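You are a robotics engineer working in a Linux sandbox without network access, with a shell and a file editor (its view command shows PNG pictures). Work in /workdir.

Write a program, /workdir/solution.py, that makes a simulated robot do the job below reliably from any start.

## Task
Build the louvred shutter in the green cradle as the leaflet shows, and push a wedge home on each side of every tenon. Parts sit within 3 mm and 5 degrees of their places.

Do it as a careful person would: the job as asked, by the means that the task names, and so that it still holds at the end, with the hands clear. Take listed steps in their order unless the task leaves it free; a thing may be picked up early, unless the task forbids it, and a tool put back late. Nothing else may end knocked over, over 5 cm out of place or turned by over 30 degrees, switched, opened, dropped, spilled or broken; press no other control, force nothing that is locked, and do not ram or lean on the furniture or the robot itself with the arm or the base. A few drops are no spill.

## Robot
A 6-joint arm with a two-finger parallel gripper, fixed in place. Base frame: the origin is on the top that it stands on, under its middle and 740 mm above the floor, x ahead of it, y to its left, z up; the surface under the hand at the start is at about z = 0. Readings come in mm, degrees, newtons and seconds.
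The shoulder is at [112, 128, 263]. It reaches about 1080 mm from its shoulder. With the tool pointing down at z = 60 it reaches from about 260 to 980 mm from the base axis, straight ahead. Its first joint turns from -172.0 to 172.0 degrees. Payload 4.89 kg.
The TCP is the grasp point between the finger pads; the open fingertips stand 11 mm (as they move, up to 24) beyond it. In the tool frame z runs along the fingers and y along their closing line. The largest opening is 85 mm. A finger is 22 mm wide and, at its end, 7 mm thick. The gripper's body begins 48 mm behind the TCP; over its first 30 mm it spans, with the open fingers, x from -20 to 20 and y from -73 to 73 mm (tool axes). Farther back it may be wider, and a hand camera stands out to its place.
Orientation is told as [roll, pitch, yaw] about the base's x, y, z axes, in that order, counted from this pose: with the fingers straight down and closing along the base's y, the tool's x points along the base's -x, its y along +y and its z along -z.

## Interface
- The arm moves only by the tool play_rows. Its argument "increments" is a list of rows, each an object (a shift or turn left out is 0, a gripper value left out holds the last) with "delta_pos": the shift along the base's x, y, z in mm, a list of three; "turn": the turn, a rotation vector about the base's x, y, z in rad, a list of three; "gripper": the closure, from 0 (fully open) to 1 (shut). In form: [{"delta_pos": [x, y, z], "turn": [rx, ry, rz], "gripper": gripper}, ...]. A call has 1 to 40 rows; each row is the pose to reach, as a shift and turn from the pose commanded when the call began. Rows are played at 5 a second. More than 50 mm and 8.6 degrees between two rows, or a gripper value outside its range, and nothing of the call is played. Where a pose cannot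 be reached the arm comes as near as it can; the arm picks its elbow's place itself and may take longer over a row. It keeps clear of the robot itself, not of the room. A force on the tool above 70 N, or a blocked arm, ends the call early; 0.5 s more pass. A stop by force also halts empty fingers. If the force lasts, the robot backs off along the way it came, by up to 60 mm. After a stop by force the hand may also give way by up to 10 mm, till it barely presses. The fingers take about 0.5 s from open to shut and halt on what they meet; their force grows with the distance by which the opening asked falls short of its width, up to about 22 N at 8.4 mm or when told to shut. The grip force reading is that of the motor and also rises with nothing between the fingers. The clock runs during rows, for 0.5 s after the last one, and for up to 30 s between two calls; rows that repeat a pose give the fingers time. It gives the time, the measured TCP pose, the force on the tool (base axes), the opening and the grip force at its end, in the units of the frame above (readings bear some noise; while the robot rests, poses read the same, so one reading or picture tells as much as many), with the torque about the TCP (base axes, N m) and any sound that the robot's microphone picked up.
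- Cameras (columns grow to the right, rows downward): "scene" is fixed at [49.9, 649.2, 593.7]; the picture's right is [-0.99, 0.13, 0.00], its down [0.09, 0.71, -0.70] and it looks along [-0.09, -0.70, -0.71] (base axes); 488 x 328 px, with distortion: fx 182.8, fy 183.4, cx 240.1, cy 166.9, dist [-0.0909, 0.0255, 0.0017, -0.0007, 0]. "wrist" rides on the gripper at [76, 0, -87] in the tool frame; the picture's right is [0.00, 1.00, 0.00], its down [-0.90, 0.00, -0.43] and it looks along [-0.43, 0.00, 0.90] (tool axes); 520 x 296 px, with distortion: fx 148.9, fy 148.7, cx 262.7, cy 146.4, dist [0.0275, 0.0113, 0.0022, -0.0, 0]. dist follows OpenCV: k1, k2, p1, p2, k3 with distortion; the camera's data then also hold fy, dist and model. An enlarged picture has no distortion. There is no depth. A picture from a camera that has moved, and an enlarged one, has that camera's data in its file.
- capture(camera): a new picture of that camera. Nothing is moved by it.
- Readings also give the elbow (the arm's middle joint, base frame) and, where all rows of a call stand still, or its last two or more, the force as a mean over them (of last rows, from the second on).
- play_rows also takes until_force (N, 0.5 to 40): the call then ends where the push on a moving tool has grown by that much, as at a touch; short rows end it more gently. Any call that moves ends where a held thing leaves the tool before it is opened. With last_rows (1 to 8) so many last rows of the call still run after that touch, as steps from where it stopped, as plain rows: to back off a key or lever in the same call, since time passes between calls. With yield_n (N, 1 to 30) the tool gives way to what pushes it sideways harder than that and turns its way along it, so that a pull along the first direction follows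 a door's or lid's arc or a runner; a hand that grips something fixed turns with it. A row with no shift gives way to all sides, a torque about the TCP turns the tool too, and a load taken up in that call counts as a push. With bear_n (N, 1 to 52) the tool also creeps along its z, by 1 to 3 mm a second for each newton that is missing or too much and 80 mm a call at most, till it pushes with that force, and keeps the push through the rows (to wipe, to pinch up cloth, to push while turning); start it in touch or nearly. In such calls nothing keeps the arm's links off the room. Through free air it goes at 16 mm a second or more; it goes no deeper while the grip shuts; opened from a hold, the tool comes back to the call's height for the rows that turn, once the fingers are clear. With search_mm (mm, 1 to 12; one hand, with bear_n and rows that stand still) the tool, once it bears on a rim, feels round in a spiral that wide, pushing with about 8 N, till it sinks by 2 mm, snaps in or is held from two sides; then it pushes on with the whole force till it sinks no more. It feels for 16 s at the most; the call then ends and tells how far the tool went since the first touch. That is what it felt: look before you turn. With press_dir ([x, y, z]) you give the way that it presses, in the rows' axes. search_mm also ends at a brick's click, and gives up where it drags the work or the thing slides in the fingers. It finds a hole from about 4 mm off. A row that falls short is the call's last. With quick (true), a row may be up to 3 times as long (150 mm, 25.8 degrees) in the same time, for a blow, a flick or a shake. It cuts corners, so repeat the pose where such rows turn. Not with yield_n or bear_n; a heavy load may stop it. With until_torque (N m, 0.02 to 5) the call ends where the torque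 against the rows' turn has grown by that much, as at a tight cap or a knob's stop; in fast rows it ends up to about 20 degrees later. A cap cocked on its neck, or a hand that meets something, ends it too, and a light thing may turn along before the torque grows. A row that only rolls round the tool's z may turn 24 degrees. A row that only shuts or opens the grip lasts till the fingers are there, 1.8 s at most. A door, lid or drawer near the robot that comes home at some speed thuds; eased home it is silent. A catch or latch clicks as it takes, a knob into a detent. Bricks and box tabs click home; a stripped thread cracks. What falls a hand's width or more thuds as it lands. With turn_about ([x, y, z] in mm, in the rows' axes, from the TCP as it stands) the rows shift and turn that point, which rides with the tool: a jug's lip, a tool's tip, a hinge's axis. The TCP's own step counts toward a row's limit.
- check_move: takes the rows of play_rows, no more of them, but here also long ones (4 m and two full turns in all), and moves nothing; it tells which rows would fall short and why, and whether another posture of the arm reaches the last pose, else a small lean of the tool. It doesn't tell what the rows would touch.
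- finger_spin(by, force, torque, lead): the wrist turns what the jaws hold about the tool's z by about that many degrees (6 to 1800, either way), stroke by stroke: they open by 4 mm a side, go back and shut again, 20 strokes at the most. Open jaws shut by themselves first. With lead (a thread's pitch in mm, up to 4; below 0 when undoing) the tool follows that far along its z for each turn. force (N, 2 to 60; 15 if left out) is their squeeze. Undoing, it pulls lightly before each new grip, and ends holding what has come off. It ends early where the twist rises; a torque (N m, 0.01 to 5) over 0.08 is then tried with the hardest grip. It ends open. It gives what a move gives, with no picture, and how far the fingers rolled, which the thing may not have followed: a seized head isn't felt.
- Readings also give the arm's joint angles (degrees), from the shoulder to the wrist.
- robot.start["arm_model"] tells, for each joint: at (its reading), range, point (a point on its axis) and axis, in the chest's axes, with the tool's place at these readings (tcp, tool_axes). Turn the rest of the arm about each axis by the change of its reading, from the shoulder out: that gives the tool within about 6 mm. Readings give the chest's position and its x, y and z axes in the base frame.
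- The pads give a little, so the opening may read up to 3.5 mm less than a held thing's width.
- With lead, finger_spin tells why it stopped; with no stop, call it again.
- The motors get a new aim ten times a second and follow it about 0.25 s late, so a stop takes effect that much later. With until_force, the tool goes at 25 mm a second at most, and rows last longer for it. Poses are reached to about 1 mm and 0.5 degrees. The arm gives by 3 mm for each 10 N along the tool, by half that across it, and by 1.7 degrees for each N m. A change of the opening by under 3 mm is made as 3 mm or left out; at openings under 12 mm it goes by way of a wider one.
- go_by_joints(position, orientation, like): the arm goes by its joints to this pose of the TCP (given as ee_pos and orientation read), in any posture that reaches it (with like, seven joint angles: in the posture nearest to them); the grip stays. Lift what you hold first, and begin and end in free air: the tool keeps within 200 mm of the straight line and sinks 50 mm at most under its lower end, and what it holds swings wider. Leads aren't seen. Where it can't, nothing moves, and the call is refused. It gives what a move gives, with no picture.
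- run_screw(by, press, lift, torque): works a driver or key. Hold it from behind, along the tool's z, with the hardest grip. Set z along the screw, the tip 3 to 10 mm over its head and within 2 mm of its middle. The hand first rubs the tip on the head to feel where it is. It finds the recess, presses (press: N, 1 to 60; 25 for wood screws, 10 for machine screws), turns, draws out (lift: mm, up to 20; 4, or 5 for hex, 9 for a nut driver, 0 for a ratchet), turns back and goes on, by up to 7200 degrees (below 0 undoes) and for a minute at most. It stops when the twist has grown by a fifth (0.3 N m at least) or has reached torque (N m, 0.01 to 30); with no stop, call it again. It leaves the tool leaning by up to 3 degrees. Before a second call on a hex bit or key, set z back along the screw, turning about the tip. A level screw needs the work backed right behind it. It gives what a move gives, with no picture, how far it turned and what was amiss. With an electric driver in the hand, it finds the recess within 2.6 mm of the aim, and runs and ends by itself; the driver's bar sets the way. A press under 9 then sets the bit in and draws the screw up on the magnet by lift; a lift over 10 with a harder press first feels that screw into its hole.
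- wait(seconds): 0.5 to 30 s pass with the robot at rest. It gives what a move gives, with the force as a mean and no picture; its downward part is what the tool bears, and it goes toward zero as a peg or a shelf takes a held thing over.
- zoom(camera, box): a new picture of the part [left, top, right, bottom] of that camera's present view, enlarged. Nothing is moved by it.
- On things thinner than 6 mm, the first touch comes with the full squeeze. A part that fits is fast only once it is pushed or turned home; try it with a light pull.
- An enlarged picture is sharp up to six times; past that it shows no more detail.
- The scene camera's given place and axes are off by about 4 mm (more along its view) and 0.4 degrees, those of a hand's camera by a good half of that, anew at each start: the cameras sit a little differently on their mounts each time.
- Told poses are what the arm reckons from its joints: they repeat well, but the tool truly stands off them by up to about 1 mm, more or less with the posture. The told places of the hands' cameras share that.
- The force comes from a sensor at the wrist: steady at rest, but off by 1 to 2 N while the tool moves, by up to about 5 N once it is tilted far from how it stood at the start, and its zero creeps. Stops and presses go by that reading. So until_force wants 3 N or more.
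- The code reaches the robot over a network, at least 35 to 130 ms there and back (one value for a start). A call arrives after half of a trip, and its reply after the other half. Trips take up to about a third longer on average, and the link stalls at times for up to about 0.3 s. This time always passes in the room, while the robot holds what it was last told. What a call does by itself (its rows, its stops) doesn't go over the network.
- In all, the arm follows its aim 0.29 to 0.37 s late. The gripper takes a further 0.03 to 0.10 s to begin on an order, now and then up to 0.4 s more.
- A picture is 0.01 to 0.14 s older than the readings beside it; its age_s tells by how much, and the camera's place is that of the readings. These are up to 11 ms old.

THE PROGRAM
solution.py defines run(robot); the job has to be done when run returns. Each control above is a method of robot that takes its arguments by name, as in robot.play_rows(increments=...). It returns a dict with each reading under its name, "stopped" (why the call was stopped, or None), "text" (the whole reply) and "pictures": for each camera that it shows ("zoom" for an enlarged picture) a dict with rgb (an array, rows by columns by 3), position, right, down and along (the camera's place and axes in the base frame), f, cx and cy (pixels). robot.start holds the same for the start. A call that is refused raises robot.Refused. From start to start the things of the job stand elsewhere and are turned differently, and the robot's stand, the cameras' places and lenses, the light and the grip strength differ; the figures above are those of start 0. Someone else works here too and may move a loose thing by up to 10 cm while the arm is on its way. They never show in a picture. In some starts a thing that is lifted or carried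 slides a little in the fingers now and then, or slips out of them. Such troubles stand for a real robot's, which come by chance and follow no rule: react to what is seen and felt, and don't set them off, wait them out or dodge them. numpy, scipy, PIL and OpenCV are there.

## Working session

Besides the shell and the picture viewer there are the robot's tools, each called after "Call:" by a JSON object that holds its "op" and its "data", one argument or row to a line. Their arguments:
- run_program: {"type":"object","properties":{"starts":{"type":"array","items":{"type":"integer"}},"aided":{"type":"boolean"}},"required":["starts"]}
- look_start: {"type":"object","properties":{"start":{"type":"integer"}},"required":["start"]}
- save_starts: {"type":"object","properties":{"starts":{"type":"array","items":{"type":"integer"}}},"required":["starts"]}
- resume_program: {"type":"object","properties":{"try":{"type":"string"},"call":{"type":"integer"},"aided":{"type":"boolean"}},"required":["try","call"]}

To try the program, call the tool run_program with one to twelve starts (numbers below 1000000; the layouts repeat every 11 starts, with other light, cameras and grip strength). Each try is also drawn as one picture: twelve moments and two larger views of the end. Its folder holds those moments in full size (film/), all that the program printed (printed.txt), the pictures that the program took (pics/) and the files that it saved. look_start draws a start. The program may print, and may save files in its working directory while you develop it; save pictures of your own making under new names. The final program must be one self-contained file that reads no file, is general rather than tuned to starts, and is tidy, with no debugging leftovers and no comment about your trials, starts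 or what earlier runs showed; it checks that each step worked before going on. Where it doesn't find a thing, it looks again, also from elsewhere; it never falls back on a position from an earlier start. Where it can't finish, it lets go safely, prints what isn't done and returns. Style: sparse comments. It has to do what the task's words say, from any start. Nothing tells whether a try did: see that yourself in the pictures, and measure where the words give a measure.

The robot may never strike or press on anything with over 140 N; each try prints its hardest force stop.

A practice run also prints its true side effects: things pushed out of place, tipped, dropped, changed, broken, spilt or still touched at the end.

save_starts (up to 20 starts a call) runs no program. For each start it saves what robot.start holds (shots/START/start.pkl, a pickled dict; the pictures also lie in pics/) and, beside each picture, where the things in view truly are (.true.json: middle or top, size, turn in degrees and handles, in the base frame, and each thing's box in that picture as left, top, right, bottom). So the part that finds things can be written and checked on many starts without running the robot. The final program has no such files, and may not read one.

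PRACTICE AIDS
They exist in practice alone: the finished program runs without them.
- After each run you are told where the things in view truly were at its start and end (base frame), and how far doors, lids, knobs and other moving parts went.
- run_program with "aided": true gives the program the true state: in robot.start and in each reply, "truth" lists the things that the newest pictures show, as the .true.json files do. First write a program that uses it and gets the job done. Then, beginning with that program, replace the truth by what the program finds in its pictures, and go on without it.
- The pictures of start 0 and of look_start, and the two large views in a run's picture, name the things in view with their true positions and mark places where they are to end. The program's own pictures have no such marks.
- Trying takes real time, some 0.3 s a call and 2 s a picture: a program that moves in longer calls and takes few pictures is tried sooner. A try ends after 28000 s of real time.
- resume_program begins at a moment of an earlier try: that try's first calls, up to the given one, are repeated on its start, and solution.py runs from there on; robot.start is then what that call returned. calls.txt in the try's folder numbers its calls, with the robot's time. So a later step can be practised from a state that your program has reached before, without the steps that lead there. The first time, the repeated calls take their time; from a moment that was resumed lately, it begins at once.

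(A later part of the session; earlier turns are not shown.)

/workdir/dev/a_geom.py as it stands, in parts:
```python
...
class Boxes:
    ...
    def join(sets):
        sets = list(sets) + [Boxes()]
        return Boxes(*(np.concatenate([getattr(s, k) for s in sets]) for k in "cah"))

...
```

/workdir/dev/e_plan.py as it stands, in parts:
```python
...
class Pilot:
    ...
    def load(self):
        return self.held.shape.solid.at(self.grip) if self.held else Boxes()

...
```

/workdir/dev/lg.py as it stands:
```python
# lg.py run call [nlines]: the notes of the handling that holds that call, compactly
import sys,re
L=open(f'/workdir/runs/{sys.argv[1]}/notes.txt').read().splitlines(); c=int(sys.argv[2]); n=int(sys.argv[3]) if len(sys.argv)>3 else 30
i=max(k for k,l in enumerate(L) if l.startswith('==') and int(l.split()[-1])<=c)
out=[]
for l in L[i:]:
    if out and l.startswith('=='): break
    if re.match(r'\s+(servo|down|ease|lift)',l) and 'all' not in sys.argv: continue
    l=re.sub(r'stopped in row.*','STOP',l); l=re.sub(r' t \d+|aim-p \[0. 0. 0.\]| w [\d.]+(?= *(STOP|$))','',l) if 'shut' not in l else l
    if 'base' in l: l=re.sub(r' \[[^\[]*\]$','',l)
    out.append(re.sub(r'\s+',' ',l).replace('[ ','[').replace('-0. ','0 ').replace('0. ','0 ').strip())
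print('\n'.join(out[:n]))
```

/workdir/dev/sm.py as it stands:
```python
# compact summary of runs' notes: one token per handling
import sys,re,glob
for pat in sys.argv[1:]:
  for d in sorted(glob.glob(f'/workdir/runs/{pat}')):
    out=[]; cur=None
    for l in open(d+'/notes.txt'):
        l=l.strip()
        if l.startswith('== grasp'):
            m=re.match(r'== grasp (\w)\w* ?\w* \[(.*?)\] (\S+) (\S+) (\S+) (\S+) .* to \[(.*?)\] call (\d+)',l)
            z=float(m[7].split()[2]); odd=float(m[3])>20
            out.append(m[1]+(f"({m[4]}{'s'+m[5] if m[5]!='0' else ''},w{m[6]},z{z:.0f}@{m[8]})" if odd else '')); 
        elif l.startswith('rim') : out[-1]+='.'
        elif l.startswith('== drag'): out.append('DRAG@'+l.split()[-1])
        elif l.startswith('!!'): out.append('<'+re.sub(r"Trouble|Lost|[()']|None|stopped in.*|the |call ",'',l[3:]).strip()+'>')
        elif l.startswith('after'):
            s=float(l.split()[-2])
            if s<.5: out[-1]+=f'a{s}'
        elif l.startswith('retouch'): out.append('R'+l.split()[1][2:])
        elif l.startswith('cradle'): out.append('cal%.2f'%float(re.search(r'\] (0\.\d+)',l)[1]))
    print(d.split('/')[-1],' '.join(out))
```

Call:
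{"op": "run_program", "data": {
  "starts": [101,103,104,105,106,108],
  "aided": true
}}

```text
start 101: the program ran to its end; ended at 1133 s after 712 calls; force stops 0; side effects: none; picture: runs/033_start101/film.png
truly, at the start (base frame, mm): lower stile middle [63.0, 428.0, 23.0], turned 47.0 degrees; upper stile middle [25.0, 571.0, 22.0], turned 24.0 degrees; tenoned rail middle [56.0, 285.0, 76.0], turned -43.0 degrees; tenoned rail middle [130.0, 366.0, 76.0], turned -43.0 degrees; tenoned rail middle [205.0, 446.0, 76.0], turned -43.0 degrees; oak slat middle [400.0, -88.0, 64.0], turned -45.0 degrees; oak slat middle [448.0, -136.0, 64.0], turned -45.0 degrees; oak slat middle [456.0, -32.0, 64.0], turned -45.0 degrees; oak slat middle [504.0, -80.0, 64.0], turned -45.0 degrees; oak slat middle [513.0, 25.0, 64.0], turned -45.0 degrees; oak slat middle [561.0, -23.0, 64.0], turned -45.0 degrees; oak slat middle [569.0, 81.0, 64.0], turned -45.0 degrees; oak slat middle [617.0, 33.0, 64.0], turned -45.0 degrees; small walnut wedge middle [511.0, -250.0, 25.0], turned -99.0 degrees; small walnut wedge middle [261.0, -208.0, 17.0], turned 86.0 degrees; small walnut wedge middle [572.0, -175.0, 25.0], turned -63.0 degrees
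truly, at the end (base frame, mm): lower stile middle [311.0, 183.0, 29.0], turned -45.0 degrees; upper stile middle [311.0, 183.0, 149.0], turned -45.0 degrees; tenoned rail middle [213.0, 281.0, 98.0], turned -45.0 degrees; tenoned rail middle [409.0, 86.0, 98.0], turned -45.0 degrees; tenoned rail middle [311.0, 183.0, 98.0], turned -45.0 degrees; oak slat middle [351.0, 143.0, 86.0], turned 0.0 degrees; oak slat middle [334.0, 160.0, 86.0], turned 0.0 degrees; oak slat middle [270.0, 224.0, 86.0], turned 0.0 degrees; oak slat middle [287.0, 207.0, 86.0], turned 0.0 degrees; oak slat middle [236.0, 258.0, 86.0], turned 0.0 degrees; oak slat middle [254.0, 241.0, 86.0], turned 0.0 degrees; oak slat middle [385.0, 109.0, 86.0], turned 0.0 degrees; oak slat middle [368.0, 126.0, 86.0], turned 0.0 degrees; small walnut wedge middle [204.0, 290.0, 163.0], turned -46.0 degrees; small walnut wedge middle [301.0, 192.0, 163.0], turned 135.0 degrees; small walnut wedge middle [321.0, 173.0, 163.0], turned -45.0 degrees
The shutter is built and wedged.

start 103: the program ran to its end; ended at 2814 s after 3037 calls; force stops 0; side effects: none; picture: runs/033_start103/film.png
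truly, at the start (base frame, mm): lower stile middle [854.0, 389.0, 23.0], turned -50.0 degrees; upper stile middle [910.0, 437.0, 23.0], turned -50.0 degrees; tenoned rail middle [712.0, 414.0, 76.0], turned -140.0 degrees; tenoned rail middle [783.0, 330.0, 76.0], turned -140.0 degrees; tenoned rail middle [987.0, 164.0, 17.0], turned 55.0 degrees; oak slat middle [336.0, 25.0, 64.0], turned -135.0 degrees; oak slat middle [288.0, -23.0, 64.0], turned -135.0 degrees; oak slat middle [392.0, -32.0, 64.0], turned -135.0 degrees; oak slat middle [344.0, -80.0, 64.0], turned -135.0 degrees; oak slat middle [449.0, -88.0, 64.0], turned -135.0 degrees; oak slat middle [401.0, -136.0, 64.0], turned -135.0 degrees; oak slat middle [506.0, -145.0, 64.0], turned -135.0 degrees; oak slat middle [457.0, -193.0, 64.0], turned -135.0 degrees; small walnut wedge middle [235.0, -121.0, 25.0], turned -175.0 degrees; small walnut wedge middle [467.0, -258.0, 17.0], turned 124.0 degrees; small walnut wedge middle [484.0, -223.0, 25.0], turned 46.0 degrees
truly, at the end (base frame, mm): lower stile middle [608.0, 113.0, 29.0], turned -135.0 degrees; upper stile middle [608.0, 113.0, 149.0], turned -135.0 degrees; tenoned rail middle [608.0, 113.0, 98.0], turned -135.0 degrees; tenoned rail middle [706.0, 210.0, 98.0], turned -135.0 degrees; tenoned rail middle [511.0, 15.0, 98.0], turned 45.0 degrees; oak slat middle [534.0, 39.0, 86.0], turned 90.0 degrees; oak slat middle [682.0, 187.0, 86.0], turned -90.0 degrees; oak slat middle [551.0, 55.0, 86.0], turned -90.0 degrees; oak slat middle [665.0, 170.0, 86.0], turned -90.0 degrees; oak slat middle [568.0, 72.0, 86.0], turned -90.0 degrees; oak slat middle [648.0, 153.0, 86.0], turned -90.0 degrees; oak slat middle [631.0, 136.0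, 86.0], turned -90.0 degrees; small walnut wedge middle [696.0, 200.0, 163.0], turned -135.0 degrees; small walnut wedge middle [715.0, 220.0, 163.0], turned 44.0 degrees; small walnut wedge middle [618.0, 122.0, 163.0], turned 44.0 degrees
Stopped: no wedge can be reached
Not done: 1 x wedge not fitted; 6 x wedge not pushed home

start 104: the program ran to its end; ended at 1035 s after 615 calls; force stops 0; side effects: none; picture: runs/033_start104/film.png
truly, at the start (base frame, mm): lower stile middle [66.0, 350.0, 23.0], turned 48.0 degrees; upper stile middle [-14.0, 439.0, 23.0], turned -155.0 degrees; tenoned rail middle [61.0, 207.0, 76.0], turned -42.0 degrees; tenoned rail middle [134.0, 289.0, 76.0], turned -42.0 degrees; tenoned rail middle [208.0, 371.0, 76.0], turned -42.0 degrees; oak slat middle [400.0, -159.0, 64.0], turned -45.0 degrees; oak slat middle [448.0, -207.0, 64.0], turned -45.0 degrees; oak slat middle [456.0, -102.0, 64.0], turned -45.0 degrees; oak slat middle [504.0, -151.0, 64.0], turned -45.0 degrees; oak slat middle [513.0, -46.0, 64.0], turned -45.0 degrees; oak slat middle [561.0, -94.0, 64.0], turned -45.0 degrees; oak slat middle [569.0, 11.0, 64.0], turned -45.0 degrees; oak slat middle [617.0, -37.0, 64.0], turned -45.0 degrees; small walnut wedge middle [327.0, -193.0, 17.0], turned 58.0 degrees; small walnut wedge middle [634.0, -72.0, 25.0], turned 82.0 degrees; small walnut wedge middle [671.0, -136.0, 25.0], turned -156.0 degrees
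truly, at the end (base frame, mm): lower stile middle [312.0, 113.0, 29.0], turned -45.0 degrees; upper stile middle [312.0, 113.0, 149.0], turned 135.0 degrees; tenoned rail middle [409.0, 15.0, 98.0], turned 135.0 degrees; tenoned rail middle [214.0, 211.0, 98.0], turned 135.0 degrees; tenoned rail middle [312.0, 113.0, 98.0], turned -45.0 degrees; oak slat middle [335.0, 90.0, 86.0], turned 0.0 degrees; oak slat middle [288.0, 136.0, 86.0], turned 0.0 degrees; oak slat middle [352.0, 73.0, 86.0], turned 0.0 degrees; oak slat middle [271.0, 153.0, 86.0], turned 0.0 degrees; oak slat middle [386.0, 39.0, 86.0], turned 0.0 degrees; oak slat middle [369.0, 56.0, 86.0], turned 0.0 degrees; oak slat middle [254.0, 170.0, 86.0], turned 0.0 degrees; oak slat middle [237.0, 187.0, 86.0], turned 0.0 degrees; small walnut wedge middle [204.0, 220.0, 163.0], turned 135.0 degrees; small walnut wedge middle [322.0, 103.0, 163.0], turned -45.0 degrees; small walnut wedge middle [302.0, 122.0, 163.0], turned 135.0 degrees
The shutter is built and wedged.

start 105: the program ran to its end; ended at 1234 s after 811 calls; force stops 2, the hardest at 82 N; side effects: none; picture: runs/033_start105/film.png
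truly, at the start (base frame, mm): lower stile middle [827.0, 387.0, 23.0], turned -41.0 degrees; upper stile middle [876.0, 442.0, 23.0], turned -41.0 degrees; tenoned rail middle [684.0, 390.0, 76.0], turned -131.0 degrees; tenoned rail middle [766.0, 318.0, 76.0], turned -131.0 degrees; tenoned rail middle [848.0, 245.0, 76.0], turned -131.0 degrees; oak slat middle [322.0, 17.0, 64.0], turned -134.0 degrees; oak slat middle [275.0, -33.0, 64.0], turned -134.0 degrees; oak slat middle [380.0, -39.0, 64.0], turned -134.0 degrees; oak slat middle [333.0, -88.0, 64.0], turned -134.0 degrees; oak slat middle [438.0, -94.0, 64.0], turned -134.0 degrees; oak slat middle [391.0, -143.0, 64.0], turned -134.0 degrees; oak slat middle [496.0, -149.0, 64.0], turned -134.0 degrees; oak slat middle [449.0, -198.0, 64.0], turned -134.0 degrees; small walnut wedge middle [247.0, 118.0, 17.0], turned 12.0 degrees; small walnut wedge middle [263.0, -87.0, 11.0], turned -42.0 degrees; small walnut wedge middle [293.0, -152.0, 25.0], turned -44.0 degrees
truly, at the end (base frame, mm): lower stile middle [607.0, 113.0, 29.0], turned -135.0 degrees; upper stile middle [607.0, 113.0, 149.0], turned -135.0 degrees; tenoned rail middle [509.0, 16.0, 98.0], turned -135.0 degrees; tenoned rail middle [607.0, 113.0, 98.0], turned -135.0 degrees; tenoned rail middle [705.0, 210.0, 98.0], turned -135.0 degrees; oak slat middle [665.0, 170.0, 86.0], turned 90.0 degrees; oak slat middle [682.0, 187.0, 86.0], turned -90.0 degrees; oak slat middle [533.0, 39.0, 86.0], turned -90.0 degrees; oak slat middle [584.0, 90.0, 86.0], turned -90.0 degrees; oak slat middle [550.0, 56.0, 86.0], turned -90.0 degrees; oak slat middle [631.0, 137.0, 86.0], turned -90.0 degrees; oak slat middle [567.0, 73.0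, 86.0], turned -90.0 degrees; oak slat middle [648.0, 153.0, 86.0], turned -90.0 degrees; small walnut wedge middle [321.0, -128.0, 11.0], turned -43.0 degrees; small walnut wedge middle [617.0, 123.0, 163.0], turned 44.0 degrees; small walnut wedge middle [499.0, 6.0, 163.0], turned 45.0 degrees
Stopped: the wedge could not be brought to its place
Not done: 1 x wedge not fitted; 6 x wedge not pushed home

start 106: the program ran to its end; ended at 2005 s after 1868 calls; force stops 0; side effects: none; picture: runs/033_start106/film.png
truly, at the start (base frame, mm): lower stile middle [832.0, 387.0, 23.0], turned -53.0 degrees; upper stile middle [891.0, 431.0, 23.0], turned -53.0 degrees; tenoned rail middle [692.0, 419.0, 76.0], turned -143.0 degrees; tenoned rail middle [759.0, 331.0, 76.0], turned -143.0 degrees; tenoned rail middle [959.0, 205.0, 17.0], turned -122.0 degrees; oak slat middle [336.0, 25.0, 64.0], turned -135.0 degrees; oak slat middle [288.0, -23.0, 64.0], turned -135.0 degrees; oak slat middle [392.0, -32.0, 64.0], turned -135.0 degrees; oak slat middle [344.0, -80.0, 64.0], turned -135.0 degrees; oak slat middle [449.0, -88.0, 64.0], turned -135.0 degrees; oak slat middle [401.0, -136.0, 64.0], turned -135.0 degrees; oak slat middle [506.0, -145.0, 64.0], turned -135.0 degrees; oak slat middle [457.0, -193.0, 64.0], turned -135.0 degrees; small walnut wedge middle [164.0, -72.0, 17.0], turned -92.0 degrees; small walnut wedge middle [248.0, 104.0, 17.0], turned -38.0 degrees; small walnut wedge middle [487.0, -218.0, 25.0], turned 63.0 degrees
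truly, at the end (base frame, mm): lower stile middle [608.0, 113.0, 29.0], turned -135.0 degrees; upper stile middle [608.0, 113.0, 149.0], turned -135.0 degrees; tenoned rail middle [608.0, 113.0, 98.0], turned -135.0 degrees; tenoned rail middle [705.0, 211.0, 98.0], turned -135.0 degrees; tenoned rail middle [510.0, 15.0, 98.0], turned -135.0 degrees; oak slat middle [534.0, 38.0, 86.0], turned 90.0 degrees; oak slat middle [682.0, 187.0, 86.0], turned -90.0 degrees; oak slat middle [551.0, 56.0, 86.0], turned -90.0 degrees; oak slat middle [665.0, 170.0, 86.0], turned -90.0 degrees; oak slat middle [568.0, 73.0, 86.0], turned -90.0 degrees; oak slat middle [648.0, 153.0, 86.0], turned -90.0 degrees; oak slat middle [585.0, 89.0, 86.0], turned -90.0 degrees; oak slat middle [631.0, 136.0, 86.0], turned -90.0 degrees; small walnut wedge middle [701.0, 209.0, 172.0], turned -135.0 degrees; slat parts board middle [371.0, -110.0, 11.0], turned -135.0 degrees; vice jaw middle [-140.0, -327.0, 210.0], slid to 0.0 (shut 0.0, open 80.0)
truly, parts that move: vice jaw slides from 0 (shut) to 80 (open) mm: 0 at the start, 0 to 0 on the way, 0 at the end
Stopped: the wedge is not recognised
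Not done: 1 x wedge not fitted; 6 x wedge not pushed home

start 108: the program ran to its end; ended at 1072 s after 640 calls; force stops 0; side effects: none; picture: runs/033_start108/film.png
truly, at the start (base frame, mm): lower stile middle [136.0, 344.0, 23.0], turned 49.0 degrees; upper stile middle [80.0, 392.0, 23.0], turned 49.0 degrees; tenoned rail middle [133.0, 200.0, 76.0], turned -41.0 degrees; tenoned rail middle [205.0, 283.0, 76.0], turned -41.0 degrees; tenoned rail middle [295.0, 422.0, 75.0], turned -45.0 degrees; oak slat middle [470.0, -159.0, 64.0], turned -45.0 degrees; oak slat middle [518.0, -207.0, 64.0], turned -45.0 degrees; oak slat middle [527.0, -102.0, 64.0], turned -45.0 degrees; oak slat middle [575.0, -151.0, 64.0], turned -45.0 degrees; oak slat middle [583.0, -46.0, 64.0], turned -45.0 degrees; oak slat middle [631.0, -94.0, 64.0], turned -45.0 degrees; oak slat middle [640.0, 11.0, 64.0], turned -45.0 degrees; oak slat middle [688.0, -37.0, 64.0], turned -45.0 degrees; small walnut wedge middle [436.0, -291.0, 17.0], turned -137.0 degrees; small walnut wedge middle [586.0, -286.0, 25.0], turned 89.0 degrees; small walnut wedge middle [734.0, -138.0, 25.0], turned 38.0 degrees
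truly, at the end (base frame, mm): lower stile middle [381.0, 113.0, 29.0], turned -45.0 degrees; upper stile middle [382.0, 112.0, 149.0], turned -45.0 degrees; tenoned rail middle [284.0, 210.0, 98.0], turned -45.0 degrees; tenoned rail middle [381.0, 113.0, 98.0], turned -45.0 degrees; tenoned rail middle [479.0, 15.0, 98.0], turned -45.0 degrees; oak slat middle [324.0, 170.0, 86.0], turned 0.0 degrees; oak slat middle [341.0, 153.0, 86.0], turned 0.0 degrees; oak slat middle [358.0, 136.0, 86.0], turned 0.0 degrees; oak slat middle [307.0, 187.0, 86.0], turned 0.0 degrees; oak slat middle [422.0, 73.0, 86.0], turned 0.0 degrees; oak slat middle [405.0, 90.0, 86.0], turned 0.0 degrees; oak slat middle [456.0, 39.0, 86.0], turned 0.0 degrees; oak slat middle [439.0, 56.0, 86.0], turned 0.0 degrees; small walnut wedge middle [391.0, 102.0, 163.0], turned -45.0 degrees; small walnut wedge middle [274.0, 219.0, 163.0], turned 135.0 degrees; small walnut wedge middle [489.0, 5.0, 163.0], turned 135.0 degrees
The shutter is built and wedged.
```

```bash
cd /workdir/dev; python3 sm.py '033*' | cut -c1-1500
```

```text
033_start101 cal0.76 l. s. s. s. s. s. s. s. s. r. r. r. u. w. w. w. w. w. w(110s0.0,w11.6,z3@504) w(52s0.0,w11.6,z28@525).......... <wedge does not go in 613> w. R-1.2 R-0.9 R-0.7 R-0.6 R-1.0 R-0.7
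033_start103 cal0.79 l. s. s. s. s. s. s. s. s. r. r. r(-102,w36,z17@322) r(-35s0.0,w20,z98@341). u(12s-6,w34,z149@373). w(-25,w11.6,z170@430). w. w. w <way was cut short 498> <wedge is not in fingers 498> <wedge is not recognised 558> <wedge is not recognised 735> <wedge is not recognised 914> <wedge is not recognised 1093> w. w. <no wedge can be reached 1613> <no wedge can be reached 1852> <no wedge can be reached 2089> <no wedge can be reached 2326> <no wedge can be reached 2563> <no wedge can be reached 2800> <no wedge can be reached 3037>
033_start104 cal0.80 l. s. s. s. s. s. s. s. s. r. r. r. u <upper stile is not in fingers 345> u. w(12,w8.6,z170@414). w... w. w. w. w. R-0.6 R-1.0 R-0.4 R-0.4 R-0.7 R-0.3
033_start105 cal0.78 l..... s. s. s. s. s. s. s. s. r. r. r. u. w. w. w. w. w. DRAG@548 <wedge is not where it was seen 567> DRAG@591 DRAG@600 <wedge is not where it was seen 618> DRAG@640 <wedge is not where it was 642> DRAG@668 DRAG@683 <wedge is not where it was seen 706> DRAG@730 DRAG@745 DRAG@760 DRAG@769 <wedge is not where it was seen 792>
033_start106 cal0.79 l. s. s. s. s. s. s. s. s. r. r. r(-90,w36,z17@326) r(-35s0.0,w20,z98@345). u. w(38s0.0,w8.6,z170@433) <no free way 439>.... w. w. w. w. w.. w. <wedge is not where it was seen 776> <wedge is not where it was seen 968> <wedge is not where it was seen 1162> <wedge is not where it was seen 1352> <wedge is not where it was seen 1544> <wedge is not recognised 1698> <wedge is not recognised 1868>
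033_start108 cal0.74 l. s. s. s. s. s. s. s. s. r. r. r. u.. w. w. w. w. w. w. R-1.1 R-0.9 R-1.0 R-1.0 R-0.9 R-0.8
```

```bash
cd /workdir/dev; python3 lg.py 033_start103 490 14 | cut -c1-170; grep -n "hunt wedge\|inspect wedge" ../runs/033_start103/notes.txt | sed "s/\['.*'\]//" | awk 'NR>12' | cut -c1-110 | sed 's/  */ /g' | awk '$4>0.21' | head -24; cat > t53.py <<'EOF'
# every true wedge place over a run
import pickle,sys
L=pickle.load(open(f'/workdir/runs/{sys.argv[1]}/log.pkl','rb')); S={}
for i,(n,kw,r) in enumerate(L):
    if isinstance(r,dict) and n in('zoom','start','capture'):
        for t in r.get('truth',[]):
            if (sys.argv[2] if len(sys.argv)>2 else 'wedge') in t['name'] and t['centre'][2]<30:
                k=next((k for k in S if max(abs(a-b) for a,b in zip(k[:3],t['centre']))<3),tuple(int(v) for v in t['centre'])+(int(t['yaw']),t['tilt'])); S.setdefault(k,[]).append(i)
print('; '.join(f"{k} {v[0]}-{v[-1]}" for k,v in S.items()))
EOF
python3 t53.py 033_start103; python3 - <<'EOF'
import pickle
L=pickle.load(open('/workdir/runs/033_start103/log.pkl','rb'))
for i in range(494,501):
    n,kw,r=L[i]; print(i,n,len(kw.get('increments',[])),r.get('ee_pos'),r.get('orientation'),r.get('gripper_width'),r.get('stopped'))
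EOF
```

```text
== grasp wedge [467. -259. 17.] 3.2 0 0 11.6 [0 0 15.] to [618. 122. 170.] call 490
pre wedge [-0.9 -1.1 0 ][0.1 0 -0.4] 0.8 51
shut t 811 aim-p [-0.7 -0.2 0 ] F [-0.3 -0.2 0.8] w 11.5
!! Trouble('the way was cut short') call 498 STOP
!! Lost('the wedge is not in the fingers') call 498 STOP
hunt wedge -1.0 False
hunt wedge 0.11 [1050.3 63.2 22.8][-3.1 -5.1 -69. ]
hunt wedge 0.22 [58.5 -195.8 14.3][-51.7 -75.3 -62.3]
inspect wedge 0.38 ['0.21+-1.65', '0.21+-1.58', '0.23+-1.67', '0.25+-1.67', '0.18+-1.66', '0.18+-1.63', '0.23+-1.73', '0.23+-1.70'] [35.3 -217.4 18. ][45.3 -96.8 -117. ] 
!! Lost('the wedge is not recognised') call 558 None
hunt wedge -0.66 [232.7 -371.1 24.2][-1.3 -0.9 150.1]
hunt wedge 0.04 [508.8 -248.3 10.5][-38.8 107.9 -105. ]
hunt wedge -0.3 [174.9 -312.8 41.2][0.9 -4.7 -111.4]
hunt wedge -1.98 [103.3 236.5 17.6][5. -3.1 -54.9]
348:hunt wedge -1.0 False
349:hunt wedge 0.11 [1050.3 63.2 22.8][ -3.1 -5.1 -69. ]
350:hunt wedge 0.22 [ 58.5 -195.8 14.3][-51.7 -75.3 -62.3]
351:inspect wedge 0.38 [ 35.3 -217.4 18. ][ 45.3 -96.8 -117. ] tilt 83.0
353:hunt wedge -0.66 [ 232.7 -371.1 24.2][ -1.3 -0.9 150.1]
354:hunt wedge 0.04 [ 508.8 -248.3 10.5][ -38.8 107.9 -105. ]
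355:hunt wedge -0.3 [ 174.9 -312.8 41.2][ 0.9 -4.7 -111.4]
356:hunt wedge -1.98 [103.3 236.5 17.6][ 5. -3.1 -54.9]
357:hunt wedge 0.14 [1057.9 61.7 18.1][ -3.2 -2.2 -75.8]
358:hunt wedge 0.0 [1012.1 12.2 13. ][ 41.3 87.7 -31.9]
359:hunt wedge 0.0 [1009.4 15.5 24.4][ -2.7 6.3 -132.6]
360:hunt wedge -1.71 [ 43.2 -229.1 7.4][ -44.9 102.6 -104.3]
361:hunt wedge -0.66 [ 162.8 -300.4 24.3][ -14.9 -4. -117.5]
362:hunt wedge 0.36 [ 57.9 -187.1 7.9][72.6 67.4 78.3]
363:inspect wedge 0.41 [ 53.1 -190.5 6.1][-71.1 -66.4 66.4] tilt 90.0
365:hunt wedge -0.61 [ 232.9 -371.9 38.4][ 1. -2.8 -160.5]
366:hunt wedge 0.04 [ 510.3 -250.1 14.5][-85.6 -36.8 38.7]
367:hunt wedge -0.36 [ 175.3 -314. 33.6][ -3. 1. -62.3]
368:hunt wedge -2.0 [ 92.4 237.2 10.2][ 79.1 62.7 -70.8]
369:hunt wedge 0.14 [1057.5 61.3 17.5][ -1.4 -5.3 -78.8]
370:hunt wedge 0.0 [1039. 41. 25.2][ -1.9 1.3 -21.5]
371:hunt wedge -0.03 [1007.6 15.8 27.5][ -6.1 2.1 167.6]
372:hunt wedge -0.68 [ 218.4 -357.4 27.4][ 1.7 4.2 -161.4]
373:hunt wedge -0.67 [ 162.7 -301.4 22.9][ -5.3 -1. -97.3]
(235, -121, 25, -175, 0) 0-432; (467, -258, 17, 124, 0) 0-491; (484, -223, 25, 46, 0) 0-1354; (235, 140, 17, -44, 0) 25-451; (602, 52, 17, 44, 86) 500-3036
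494 play_rows 4 [469.1, -258.3, 48.6] [0.0, 0.1, -55.6] 11.5 None
495 play_rows 5 [469.0, -258.1, 68.3] [0.1, 0.1, -55.6] 11.5 None
496 play_rows 3 [468.6, -258.2, 93.4] [0.0, 0.2, -55.6] 11.5 None
497 play_rows 17 [609.3, 10.9, 235.0] [0.1, 0.4, 19.8] 0.0 stopped in row 13: the held thing left the tool; the commanded pose is now the measured one
498 play_rows 3 [609.3, 11.0, 235.0] [0.2, 0.2, 19.8] 10.1 None
499 play_rows 11 [619.5, 77.0, 269.0] [0.4, 12.0, 89.9] 10.1 None
500 zoom 0 None None None None
```

```bash
cd /workdir/dev; cat d_find.py; grep "inspect wedge\|^!!\|^== grasp wedge" ../runs/033_start103/notes.txt | sed "s/\['.*'\]//; s/  */ /g" | tail -22 | cut -c1-100 | head -14
```

```text
# ---------------------------------------------------------------- finding things by colour

CELL = 5.0


def tints(picture):
    """Logarithms of the red, green and blue."""
    if "tints" not in picture.cache:
        picture.cache["tints"] = np.log(cv2.GaussianBlur(picture.rgb, (0, 0), 0.7) + np.float32(8)).transpose(2, 0, 1)
    return picture.cache["tints"]


def sample(picture, field, points):
    """The field's values where the points show, and zero where they don't."""
    at = picture.project(points)[0].astype(np.float32)
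    return cv2.remap(np.float32(field), at[..., 0], at[..., 1], cv2.INTER_LINEAR) * picture.holds(points)


def find_cradle(pictures):
    """The green plate's rough pose (its y away from the robot), or None."""
    x, y = np.meshgrid(np.arange(-700, 1100, CELL), np.arange(-1000, 1000, CELL))
    grid, evidence = np.dstack([x, y, np.full_like(x, 10)]), 0
    for picture in pictures:
        r, g, b = tints(picture)
        green = (g > r) & (2 * g - r - b > 0.27) & (r > b)
        evidence = evidence + sample(picture, 1.1 * green - 1.0 * (b - r > 0.04) - 0.1, grid)
    evidence = np.float32(np.clip(evidence, -1, 1.3))
    kx, ky = np.meshgrid(*[np.arange(-45, 46) * CELL] * 2)
    best, found = 0.35, None
    for yaw in range(0, 180, 3):
        u, v = np.abs(np.dstack([kx, ky]) @ rot(Z, yaw)[:2, :2]).transpose(2, 0, 1)
        inside = (u < 175) & (v < 75)
        around = (u < 195) & (v < 100) & ~inside
        score = (cv2.filter2D(evidence, -1, np.float32(inside))
                 - 0.5 * cv2.filter2D(np.maximum(evidence, -0.3), -1, np.float32(around))) / inside.sum()
        if score.max() > best:
            k = np.unravel_index(score.argmax(), score.shape)
            away = (rot(Z, yaw) @ Y) @ grid[k] > 0
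            best, found = score.max(), level(x[k], y[k], 0, yaw if away else yaw + 180)
    return found




def hue(picture, shape, cast):
    """How much each pixel looks like the shape's stuff, from -1 to 1; cast is the table's red over blue."""
    r, g, b = tints(picture)
    warm = r - b - cast
    if shape is WEDGE:
        size = int(picture.f * 12 / norm(picture.on_plane(picture.size / 2, 20) - picture.eye)) * 2 + 5
        red = cv2.GaussianBlur(r - g, (0, 0), 0.8)
        ground = cv2.morphologyEx(cv2.GaussianBlur(red, (0, 0), 2), cv2.MORPH_OPEN, np.ones((size, size)))
        field = np.minimum(red - ground - 0.11, red - cast / 3 - 0.2) / 0.06
    elif shape is SLAT:
        field = (warm - 0.65) / 0.12
    elif shape in BOARDS:
        field = (warm - 0.09) / 0.05
    else:
        bright = np.minimum(g - max(np.percentile(g, 99.5), 5.3) + 0.14, warm - 0.03) / 0.05
        field = np.maximum.reduce([(warm * np.exp(r) - 48) / 14, (warm - 0.55) / 0.1, bright])
    return np.clip(field, -1, 1)


def covered(picture, boxes):
    """The pixels that the boxes take up."""
    u, v = np.meshgrid(*[(np.arange(n // 4) + 0.5) * n / (n // 4) - 0.5 for n in picture.size])
    far = picture.eye + 3000 * picture.rays(np.dstack([u, v])).reshape(-1, 3)
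    mask = np.float32(boxes.hide(picture.eye, far).reshape(u.shape))
    return cv2.resize(mask, picture.rgb.shape[1::-1]) > 0.2


class Hunt:
    """Looks for poses in which a shape's stuff shows inside it, and not around it, in all of the pictures."""

    def __init__(self, shape, pictures, cast, known, allowed):
        self.shape, self.pictures, self.allowed = shape, pictures, allowed
        self.random = random = np.random.default_rng(2)
        self.fields = [np.float32(hue(p, shape, cast) * ~covered(p, known.grown(2) + p.hand.grown(3) + p.body))
                       for p in pictures]
        boxes = shape.solid[:1] if shape in BOARDS else shape.solid
        corners, self.margin = boxes.corners(), 3 + boxes.h.max() / 25
        self.reach = np.linalg.norm(corners, axis=2).max()
        which = random.integers(len(boxes.c), size=300)
        spread = random.uniform(-1, 1, (300, 3))
        self.inner = np.vstack([*boxes.grown(-0.8).corners(), (boxes.c[which] + 0.9 * spread * boxes.h[which])[:50]])
        spread[np.arange(300), random.integers(3, size=300)] *= 1e6
        outer = boxes.c[which] + np.clip(spread, -1, 1) * (boxes.h[which] + self.margin)
        clear = (np.abs(outer[:, None] - boxes.c) - boxes.h).max(2).min(1) > 0.9 * self.margin
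        self.outer = outer[clear & ((np.abs(spread[:, 2]) < 1) | (boxes.h[:, 2].max() > 30))][:60]

    def scores(self, poses):
        points = np.vstack([self.inner, self.outer]) @ poses[:, :3, :3].transpose(0, 2, 1) + poses[:, None, :3, 3]
        total, count, least = np.zeros(points.shape[:2]), np.zeros(points.shape[:2]), np.ones(points.shape[:2])
        for picture, field in zip(self.pictures, self.fields):
            near = picture.holds(poses[:, :3, 3], -picture.f * self.reach / 250)
            if near.any():
                values = sample(picture, field, points[near])
                total[near] += values
                count[near] += values != 0
                least[near] = np.where(values != 0, np.minimum(least[near], values), least[near])
        n = len(self.inner)
        inside, around = (total / (count + 0.5))[:, :n].mean(1), (np.maximum(least, 0) * (count > 0))[:, n:].mean(1)
        return inside - 0.8 * around - self.oddness(poses)

    def oddness(self, poses):
        lowest = (poses[:, 2, :3] @ self.inner.T).min(1) + poses[:, 2, 3]
        return 0.01 * np.maximum(lowest - BOARD - 1, 0) + 0.03 * np.maximum(-lowest, 0) + 2 * ~self.allowed(poses[:, :3, 3])

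    def seeds(self, count):
        """Resting poses that touch pixels of the right colour."""
        random, poses = self.random, []
        rests = np.array([[level(0, 0, 0, yaw) @ T for yaw in range(0, 360, 5)] for T in self.shape.rests]).reshape(-1, 4, 4)
        for picture, field in zip(self.pictures, self.fields):
            pixels = np.argwhere(field > 0.2)[:, ::-1]
            pixels = pixels[self.allowed(picture.on_plane(pixels, 20), 40 + self.reach / 2)]
            if len(pixels):
                n = min(count, 8 * len(pixels))
                T = rests[random.integers(len(rests), size=n)]
                T[:, 2, 3] += BOARD * random.integers(2, size=n) * (self.shape not in BOARDS)
                p = np.einsum("nij,nj->ni", T[:, :3, :3], self.inner[random.integers(len(self.inner), size=n)]) + T[:, :3, 3]
                T[:, :3, 3] += picture.on_plane(pixels[random.integers(len(pixels), size=n)], p[:, 2:]) - p
                poses.append(T)
        return np.concatenate(poses + [np.zeros((0, 4, 4))])

    def best(self):
        """The best score and its pose."""
        poses, free = self.seeds(4000 // len(self.pictures)), self.shape not in BOARDS
        if not len(poses):
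            return -1.0, None
        for size, keep in zip(0.65 ** np.arange(8), (60, 40, 30, 20, 12, 8, 6, 6)):
            kept = []
            for T in poses[np.argsort(-self.scores(poses))[:400]]:
                if len(kept) < keep and all(np.abs((T - K)[:3] * (*[self.reach] * 3, 1)).max() > size * self.reach / 4 for K in kept):
                    kept.append(T)
            poses = np.repeat(kept, 20, 0)
            steps = size * self.random.normal(size=(len(poses), 6)) * (np.arange(len(poses)) % 20 > 0)[:, None]
            steps *= self.random.random(steps.shape) < 0.6
            poses[:, :3, :3] = Rotation.from_rotvec(steps[:, :3] * (0.05 * free, 0.05 * free, 0.25)).as_matrix() @ poses[:, :3, :3]
            poses[:, :3, 3] += steps[:, 3:] * (self.reach / 5, self.reach / 5, 4 * free)
        scores = self.scores(poses)
        return scores.max(), poses[scores.argmax()]

    def strike(self, T):
        """Takes the shape at this pose out of the pictures."""
        for picture, field in zip(self.pictures, self.fields):
            field[covered(picture, self.shape.solid.grown(self.margin).at(T))] = 0


class Match(Hunt):
    """A hunt round one place, where the shape's outline has to cover its stuff."""

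    def __init__(self, shape, pictures, cast, known, T):
        radius = 28 + shape.size / 5
        super().__init__(shape, pictures, cast, known,
                         lambda p, margin=0: np.linalg.norm(p - T[:3, 3], axis=-1) < radius + margin)
        for picture, field in zip(pictures, self.fields):
            field[(field > 0) & ~covered(picture, shape.solid.grown(radius).at(T))] = 0

    def scores(self, poses):
        gain, total = np.zeros(len(poses)), 1.0
        for picture, field in zip(self.pictures, self.fields):
            small = cv2.resize(field, None, fx=0.5, fy=0.5, interpolation=cv2.INTER_AREA)
            total += np.maximum(small, 0).sum()
            hulls = [picture.project(hull @ poses[:, :3, :3].transpose(0, 2, 1) + poses[:, None, :3, 3])[0]
                     for hull in self.shape.hulls]
            for k, outlines in enumerate(zip(*[np.int32(4 * hull - 2) for hull in hulls])):
                mask = np.zeros(small.shape, np.uint8)
                for points in outlines:
                    cv2.fillConvexPoly(mask, cv2.convexHull(points), 1, shift=3)
                gain[k] += cv2.mean(small, mask)[0] * cv2.countNonZero(mask)
        return gain / total - self.oddness(poses)
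== grasp wedge [236. 139. 16.] 19.0 38 0 11.6 [ 2. 0. 14.] to [715. 220. 170.] call 450
== grasp wedge [ 256. -154. 25.] 6.0 12 0 11.6 [-1. 0. 15.] to [599. 102. 170.] call 470
== grasp wedge [ 467. -259. 17.] 3.2 0 0 11.6 [ 0. 0. 15.] to [618. 122. 170.] call 490
!! Trouble('the way was cut short') call 498 stopped in row 13: the held thing left the tool; the co
!! Lost('the wedge is not in the fingers') call 498 stopped in row 13: the held thing left the tool;
inspect wedge 0.38 [ 35.3 -217.4 18. ][ 45.3 -96.8 -117. ] tilt 83.0
!! Lost('the wedge is not recognised') call 558 None
inspect wedge 0.41 [ 53.1 -190.5 6.1][-71.1 -66.4 66.4] tilt 90.0
!! Lost('the wedge is not recognised') call 735 None
inspect wedge 0.46 [ 60.2 -196.8 14. ][-64.1 76.8 -50. ] tilt 95.6
!! Lost('the wedge is not recognised') call 914 None
inspect wedge 0.39 [ 34. -193.4 15.6][-66.7 -58.3 79.6] tilt 79.8
!! Lost('the wedge is not recognised') call 1093 None
== grasp wedge [ 311. -198. 25.] 0.0 0 0 11.6 [ 0. 0. 15.] to [618. 122. 170.] call 1332
```

```bash
cd /workdir/dev; python3 t53.py 033_start106; grep "inspect wedge\|^!!\|^== grasp wedge\|hunt wedge 0.[2-9]" ../runs/033_start106/notes.txt | sed "s/\['.*'\]//; s/  */ /g; s/\]\[.*\]/]/" | cut -c1-100 | head -42; python3 lg.py 033_start106 435 26 | cut -c1-140
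```

```text
(164, -72, 17, -92, 0) 0-434; (248, 104, 17, -38, 0) 0-496; (487, -218, 25, 63, 0) 0-560; (357, -237, 25, -122, 0) 26-517
hunt wedge 0.9 [164.3 -70.8 18.3]
hunt wedge 0.82 [ 357.2 -236.4 25.3]
hunt wedge 0.81 [247.3 108.4 17.2]
hunt wedge 0.83 [ 347. -274.9 20.4]
hunt wedge 0.82 [ 427.6 -228.2 21.9]
hunt wedge 0.56 [ 490.2 -217.2 17.8]
inspect wedge 0.95 [164.9 -71.5 17.2] tilt 0.0
inspect wedge 0.95 [ 357.3 -235.8 24.9] tilt 0.0
inspect wedge 0.95 [246.5 105. 16.7] tilt 0.0
inspect wedge 0.97 [ 346. -274.4 16.7] tilt 0.0
inspect wedge 0.96 [ 427. -228.1 25. ] tilt 0.0
inspect wedge 0.95 [ 487. -217.9 24.7] tilt 0.0
== grasp wedge [165. -72. 17.] 27.0 38 0.0 8.6 [ 0. 9. 12.] to [695. 203. 170.] call 433
!! Trouble('no free way') call 439 None
== grasp wedge [233. -70. 28.] 19.0 -38 0 11.6 [-2. 0. 14.] to [695. 203. 170.] call 475
== grasp wedge [246. 105. 17.] 19.0 38 0 11.6 [-2. 0. 14.] to [714. 222. 170.] call 495
== grasp wedge [ 357. -236. 25.] 0.0 0 0 11.6 [ 0. 0. 15.] to [598. 105. 170.] call 516
== grasp wedge [ 346. -274. 17.] 0.0 0 0 11.6 [ 0. 0. 15.] to [617. 124. 170.] call 539
== grasp wedge [ 487. -218. 25.] 0.0 0 0 11.6 [ 0. 0. 15.] to [501. 7. 170.] call 559
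== grasp wedge [ 427. -228. 25.] 0.0 0 0 11.6 [ 0. 0. 15.] to [520. 26. 170.] call 589
hunt wedge 0.32 [ 270. -412.6 15.7]
!! Lost('the wedge is not where it was seen') call 776 None
hunt wedge 0.37 [ 282.6 -424.8 13.9]
!! Lost('the wedge is not where it was seen') call 968 None
hunt wedge 0.21 [ 97.3 -234. 22.8]
hunt wedge 0.29 [ 281.9 -429.1 12.7]
inspect wedge 0.23 [ 272.4 -451. 25.3] tilt 16.5
!! Lost('the wedge is not where it was seen') call 1162 None
hunt wedge 0.2 [ 56.7 -185.6 7.9]
hunt wedge 0.31 [ 280.1 -417.7 18.7]
!! Lost('the wedge is not where it was seen') call 1352 None
hunt wedge 0.35 [ 282.4 -426. 12.8]
!! Lost('the wedge is not where it was seen') call 1544 None
hunt wedge 0.21 [ 58.8 -197.7 16.6]
hunt wedge 0.25 [ 53.7 -186.8 13. ]
inspect wedge 0.35 [ 30.7 -210.8 14.3] tilt 83.7
!! Lost('the wedge is not recognised') call 1698 None
hunt wedge 0.3 [ 57.6 -188.7 15.3]
inspect wedge 0.24 [ 27.2 -190.8 15.1] tilt 90.8
!! Lost('the wedge is not recognised') call 1868 None
== grasp wedge [165. -72. 17.] 27.0 38 0.0 8.6 [0 9. 12.] to [695. 203. 170.] call 433
pre wedge [-0.3 -0.1 0 ][-0.6 0.4 -0.8] 0.79 42
shut t 775 aim-p [0.4 0.1 -0.1] F [0.3 -0.2 2.5] w 9.3
!! Trouble('no free way') call 439 None
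held [-1.6 0.4 0 ][0.1 0.6 0.1] 0.68 31 slid [-1.2 0.2 1.8][-1. -2.4 -0.1] 0.72
base [0.2 1. 0 ][0 0 0.2] 0.67 31
rim h=-2.1 F [0.6 1.2 2.7] STOP
held [0.9 0 0 ][0.5 -1.3 -0.1] 0.75 31 slid [0.8 0 -0.9][0.5 -1.3 0 ] 0.75
base [0.3 0.5 0 ][0 0 -0.1] 0.83 33
rim h=-1.3 F [0.5 1.4 2.5] STOP
held [0.2 0.1 0 ][0 -0.2 0.2] 0.72 32 slid [0.4 0.2 0.5][1.4 -3.3 0.4] 0.76
base [-0.1 1.1 0 ][0 0 0.2] 0.61 34
rim h=-1.0 F [0.7 1.5 3. ] STOP
held [0.9 -0.1 0 ][-0.5 -1.2 -0.3] 0.72 31 slid [-0.2 -0.3 -7.2][0 -2.7 -0.2] 0.77
base [-0.1 0.8 0 ][0 0 -0.] 0.73 35
rim h=-6.2 aim-p [0.3 -0.3 0.1] F [0.5 1.9 2.1]
in h=2.6 F [1.1 1.6 2.6] STOP
```

```bash
cd /workdir/dev; python3 lg.py 033_start106 476 12 | cut -c1-140; python3 lg.py 033_start106 496 12 | cut -c1-140; python3 lg.py 033_start106 590 14 | tail -8| cut -c1-140;  python3 - <<'EOF'
import pickle
L=pickle.load(open('/workdir/runs/033_start106/log.pkl','rb')); prev=None
for i,(n,kw,r) in enumerate(L[:720]):
    if i>480 and n=='zoom':
        s=sorted((t['centre'],t['yaw'],t['tilt']) for t in r['truth'] if 'wedge' in t['name'] and t['centre'][2]>100 and t['centre'][0]>670)
        if s and s!=prev: print(i,s); prev=s
EOF
```

```text
== grasp wedge [233. -70 28.] 19.0 -38 0 11.6 [-2. 0 14.] to [695. 203. 170.] call 475
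pre wedge [2.8 1.5 0 ][0.1 -0.1 -0.4] 0.54 51
shut t 835 aim-p [-0.1 0.2 -0.1] F [-0.7 -2.3 2.1] w 11.6
held [-1.4 -3. 0 ][-0.5 0 0 ] 0.19 36 slid [6.2 0.1 4.3][0 -3.2 0 ] 0.71
base [0.3 1.3 0 ][0 0 -0.] 0.81 67
rim h=-4.8 aim-p [0.6 -0.4 -1.1] F [-1.6 -3.3 4.9]
in h=6.2 F [-1.3 -2.2 2.5] STOP
after [0.2 1.3 7.7][-0.1 0.7 0.9] 0.6 48
-- state 494 done 14
== grasp wedge [246. 105. 17.] 19.0 38 0 11.6 [-2. 0 14.] to [714. 222. 170.] call 495
pre wedge [-1.7 -0.5 0 ][0 0.1 2.1] 0.8 43
shut t 868 aim-p [-0.1 0.1 0.5] F [0.4 0.9 2.5] w 11.6
held [-0.8 0 0 ][0 0 0.1] 0.8 17 slid [8.6 0 1.8][0 0.4 -0.2] 0.81
base [-0.6 0.4 0 ][0 0 0.] 0.69 30
rim h=-6.0 aim-p [0.5 -0.4 0 ] F [-1.3 -2.2 2.2]
in h=-0.0 aim-p [0.4 -0.4 0 ] F [-1.4 -2.5 2.2]
after [-0.8 -0.2 1.7][-0.9 0.6 -0.4] 0.83 30
-- state 515 done 15
in h=0.5 aim-p [0.2 0.1 0.2] F [-0.7 -0.4 1.2]
after [1.4 -0.6 2. ][-2.2 -1.2 -0.2] 0.79 34
-- state 610 done 19
touch aim-p [0.6 -0.2 0 ] F [-0.3 -0.5 1.2]
hunt wedge 0.02 [481. -38.5 12.2][-85.8 -36.6 34.8]
hunt wedge 0.0 [739.6 334.9 9.3][51.9 -76.7 51.5]
hunt wedge 0.17 [70.1 -210.1 20.4][19.1 108.2 123.6]
hunt wedge 0.0 [997.7 16. 25.3][3.1 -2. -120.1]
484 [([696.0, 203.0, 220.0], -134.0, 0)]
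494 [([702.0, 208.0, 181.0], -134.0, 0)]
504 [([702.0, 208.0, 181.0], -134.0, 0), ([714.0, 219.0, 211.0], 45.0, 0)]
515 [([702.0, 208.0, 181.0], -134.0, 0), ([714.0, 221.0, 163.0], 45.0, 0)]
538 [([702.0, 208.0, 181.0], -134.0, 0), ([715.0, 221.0, 163.0], 45.0, 0)]
616 [([701.0, 209.0, 172.0], -135.0, 45), ([715.0, 221.0, 163.0], 45.0, 3)]
```

```bash
cd /workdir/dev; python3 t53.py 033_start105; awk '/== drag/{f=1} f' ../runs/033_start105/notes.txt | grep -v "hunt" | sed "s/\['.*'\]//; s/  */ /g; s/ t [0-9]*//; s/ w 0.0//; s/stopped in row.*/STOP/" | cut -c1-120 | head -34; python3 - <<'EOF'
import pickle
L=pickle.load(open('/workdir/runs/033_start105/log.pkl','rb'))
for i,(n,kw,r) in enumerate(L):
    if isinstance(r,dict) and 'limit at' in str(r.get('stopped')): print(i,n,{k:v for k,v in kw.items() if k!='increments'},len(kw['increments']),r['ee_pos'],r['orientation'],r['stopped'][:70])
EOF
```

```text
(247, 118, 17, 12, 0) 0-440; (263, -87, 11, -42, 86) 0-601; (293, -152, 25, -44, 0) 0-463; (266, -90, 11, -42, 86) 615-639; (310, -118, 11, -42, 86) 641-684; (316, -123, 11, -43, 86) 703-746; (319, -126, 11, -43, 86) 755-811
== drag [263. -87. 12.] [ 65. -62. 0.] 28 call 548
pre wedge [-0. 0.3 -1.1][2.8 0.1 0.3] 0.63 78
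 drag aim-p [ 0. 0. -1.3] F [0.4 1.9 3.6] 
 drag aim-p [ 0.2 -0.7 -0.6] F [-2.7 2.5 5.2] 
 drag aim-p [ 0. -0.5 0.1] F [ 0.2 1.4 -0.6] 
 drag aim-p [ 0.1 -0.7 -0.3] F [ 0.2 1.7 -0.1] 
 drag aim-p [-0.1 -0.5 0.3] F [-0.4 1. 0. ] 
 drag aim-p [-0.1 -0.5 -0.1] F [-1.8 1.1 2.4] 
 drag aim-p [ 0.7 -1.3 -1.3] F [-4.9 3.2 8.5] 
 drag aim-p [ 0.1 -0.8 -1.1] F [-2.7 2.6 3.9] 
 drag aim-p [ 0.2 -1.6 -1.7] F [-4.5 5.1 8.8] 
!! Lost('the wedge is not where it was seen') call 567 None
inspect wedge 0.85 [263.5 -88.4 13.1][ 28.9 102.1 -37.4] tilt 103.3
== drag [263. -88. 13.] [ 109. -103. 0.] 28 call 591
pre wedge [-0.3 1.6 0.6][ 2.3 -1.6 0.6] 0.47 102
inspect wedge 0.98 [265.1 -87.9 11.3][-31.2 -81.8 -33.5] tilt 85.9
== drag [265. -88. 11.] [ 65. -62. 0.] 28 call 600
pre wedge [ 0. -0.3 -0.8][ 1.9 0.4 -0. ] 0.62 77
 drag aim-p [ 0. 0. -1.4] F [-0.9 1.7 3.1] 
 drag aim-p [-0. -0.4 -0.6] F [-0.3 1.6 4.1] 
 drag aim-p [-0.2 -0.2 0.1] F [-1.5 1.7 2. ] 
 drag aim-p [-0.1 -0.4 -0.1] F [-0.6 1.5 -0.4] 
 drag aim-p [-0.2 -0.6 0.2] F [-0.9 0.2 -0.5] 
 drag aim-p [-0.7 -0.8 -0.5] F [-1. 0.4 3.3] 
 drag aim-p [ 0.1 -1.7 -1.5] F [-3.3 3.2 4.4] 
 drag aim-p [ 0.5 -1.8 -1.9] F [-4.4 4. 9.3] 
 drag aim-p [ 0.2 -1.3 -1.6] F [-2.1 4.2 5.4] 
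!! Lost('the wedge is not where it was seen') call 618 None
inspect wedge 0.85 [265.9 -89.8 12.1][-31.1 -81.8 -33.5] tilt 85.9
== drag [266. -90. 12.] [ 65. -62. 0.] 28 call 640
pre wedge [-0.1 -2.2 1.3][-5.3 -0.1 -0.3] 0.15 64
!! Lost('the wedge is not where it was') call 642 None
inspect wedge 0.98 [ 310.7 -117.9 11.7][-31. -81.8 -33.3] tilt 85.9
inspect wedge 0.83 [ 310.8 -117.7 11.5][-31.5 -81.7 -33.8] tilt 85.9
779 play_rows {} 4 [366.6, -175.3, 32.0] [-0.1, 0.1, -133.3] stopped in row 4: the force on the tool passed its limit at 82 N (the 
780 play_rows {} 4 [374.4, -182.8, 31.9] [0.0, 0.2, -133.4] stopped in row 4: the force on the tool passed its limit at 70 N (the 
```

```bash
cd /workdir/dev; python3 lg.py 033_start101 526 14 | cut -c1-130; python3 lg.py 033_start101 526 60 | tail -8 | cut -c1-130; python3 lg.py 033_start105 60 30 | grep -v "^bear" | cut -c1-130 | head -22
```

```text
== grasp wedge [481. -322. 4.] 44.2 52 0.0 11.6 [10 0 8.] to [531. -156. 28.] call 525
pre wedge [-0.1 0.3 0.3][-0.6 0 0.2] 0.76 52
floor h=-0.8 F [-0.4 1. 1.5] STOP
shut t 851 aim-p [-0.4 0 -0.2] F [-0.3 1.6 1. ] w 11.6
held [1.2 0.5 0 ][0 -0.5 -0.1] 0.79 30 slid [1.4 0.5 0.8][0 -0.4 -0.1] 0.8
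base [1.2 0.3 0 ][0 0 -0.] 0.83 26
rim h=-2.2 F [-0.3 -0.8 2.5] STOP
held [0.4 -0.1 0 ][0 0 -0.3] 0.8 34 slid [0.3 0 -0.2][0 0 -0.2] 0.81
base [1. 0.6 0 ][0 0 -0.1] 0.82 30
rim h=-1.0 F [-0.7 -0.5 2.7] STOP
held [0.4 0 0 ][0 0.3 0 ] 0.8 34 slid [-0.1 0 -1.4][0 0.3 0 ] 0.81
base [1. 0.2 0 ][0 0 -0.1] 0.74 30
rim h=-0.9 F [-0.5 0 2.2] STOP
held [0.5 0 0 ][0 -0.6 0 ] 0.78 32 slid [0 0 -1.3][0 0.3 0.1] 0.82
rim h=-1.0 F [0 -0.4 2.4] STOP
held [0.4 0 0 ][0 0 -0.] 0.8 32 slid [0 0 -1.][0 0 -0.] 0.8
base [0.9 0.2 0 ][0 0 -0.1] 0.73 30
rim h=-1.1 F [-0.6 -1. 2.1] STOP
!! Trouble('the wedge does not go in') call 613 None
held [0.4 0.1 0 ][0 0.2 0.1] 0.81 33 slid [0.1 0 -1. ][0 0 0.1] 0.82
set h=0.9 F [-1.1 0.9 2.1] STOP
inspect wedge 0.95 ['0.75+0.95', '0.75+0.94', '0.33+0.57', '0.36+0.50'] [481.1 -325. 16.9][0 0 104.9] tilt 0.0
== grasp lower stile [828. 387. 23.] 0.0 0 0 34 [0 0 0.] to [609. 114. 29.] call 44
pre lower stile [-0.4 0.5 0 ][0 0.1 -0.1] 0.88 123
shut t 92 aim-p [0.3 -0.5 -0.1] F [-0.1 0.7 2.6] w 33.9
held [0.4 0.4 0 ][0 0.1 -0.1] 0.86 104 slid [0.4 0.4 0.1][0 0 -0.1] 0.86
base [0 0 0.][0 0 0.] 0.77 63
held [0.3 0.4 0 ][0 -0.1 -0.1] 0.87 104 slid [0.3 0.4 0.2][0 -0.2 -0.1] 0.87
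base [0 0.3 0 ][0 0 0.] 0.76 56
rim h=-5.6 aim-p [0.2 0 -0.4] F [-0.2 -0.2 0.7]
in h=7.6 F [0.2 0.3 1.6] STOP
held [0.2 0.4 0 ][0 -2.7 0.1] 0.87 107 slid [0.2 0.4 0.5][0 -3. 0.1] 0.87
base [0 0.2 0 ][0 0 0.] 0.77 57
rim h=-5.4 aim-p [-0.5 0.1 -0.6] F [0.6 -1. 1.9]
in h=7.5 F [-0.4 0.8 1.1] STOP
held [0 0.4 0 ][-0.1 -5.3 0.2] 0.87 105 slid [0 0.4 0.6][-0.1 -5.8 0.2] 0.87
base [0 0.4 0 ][0 0 0.] 0.79 62
rim h=-2.6 F [0.3 1.4 -0.8] STOP
held [0 0.4 0 ][-0.1 -5.3 0.1] 0.87 105 slid [0 0.4 0.7][-0.1 -5.8 0.1] 0.87
base [0 0.7 0 ][0 0 0.] 0.77 59
rim h=-5.0 aim-p [-0.2 0.4 -1. ] F [-0.6 0.2 0.9]
in h=7.9 F [-0.3 -0.2 -0.2] STOP
held [0 0.5 0 ][-0.1 -7.5 0.1] 0.87 106 slid [-0.1 0.5 1.1][-0.1 -8.3 0.1] 0.87
base [0 0.5 0 ][0 0 0.] 0.78 62
```

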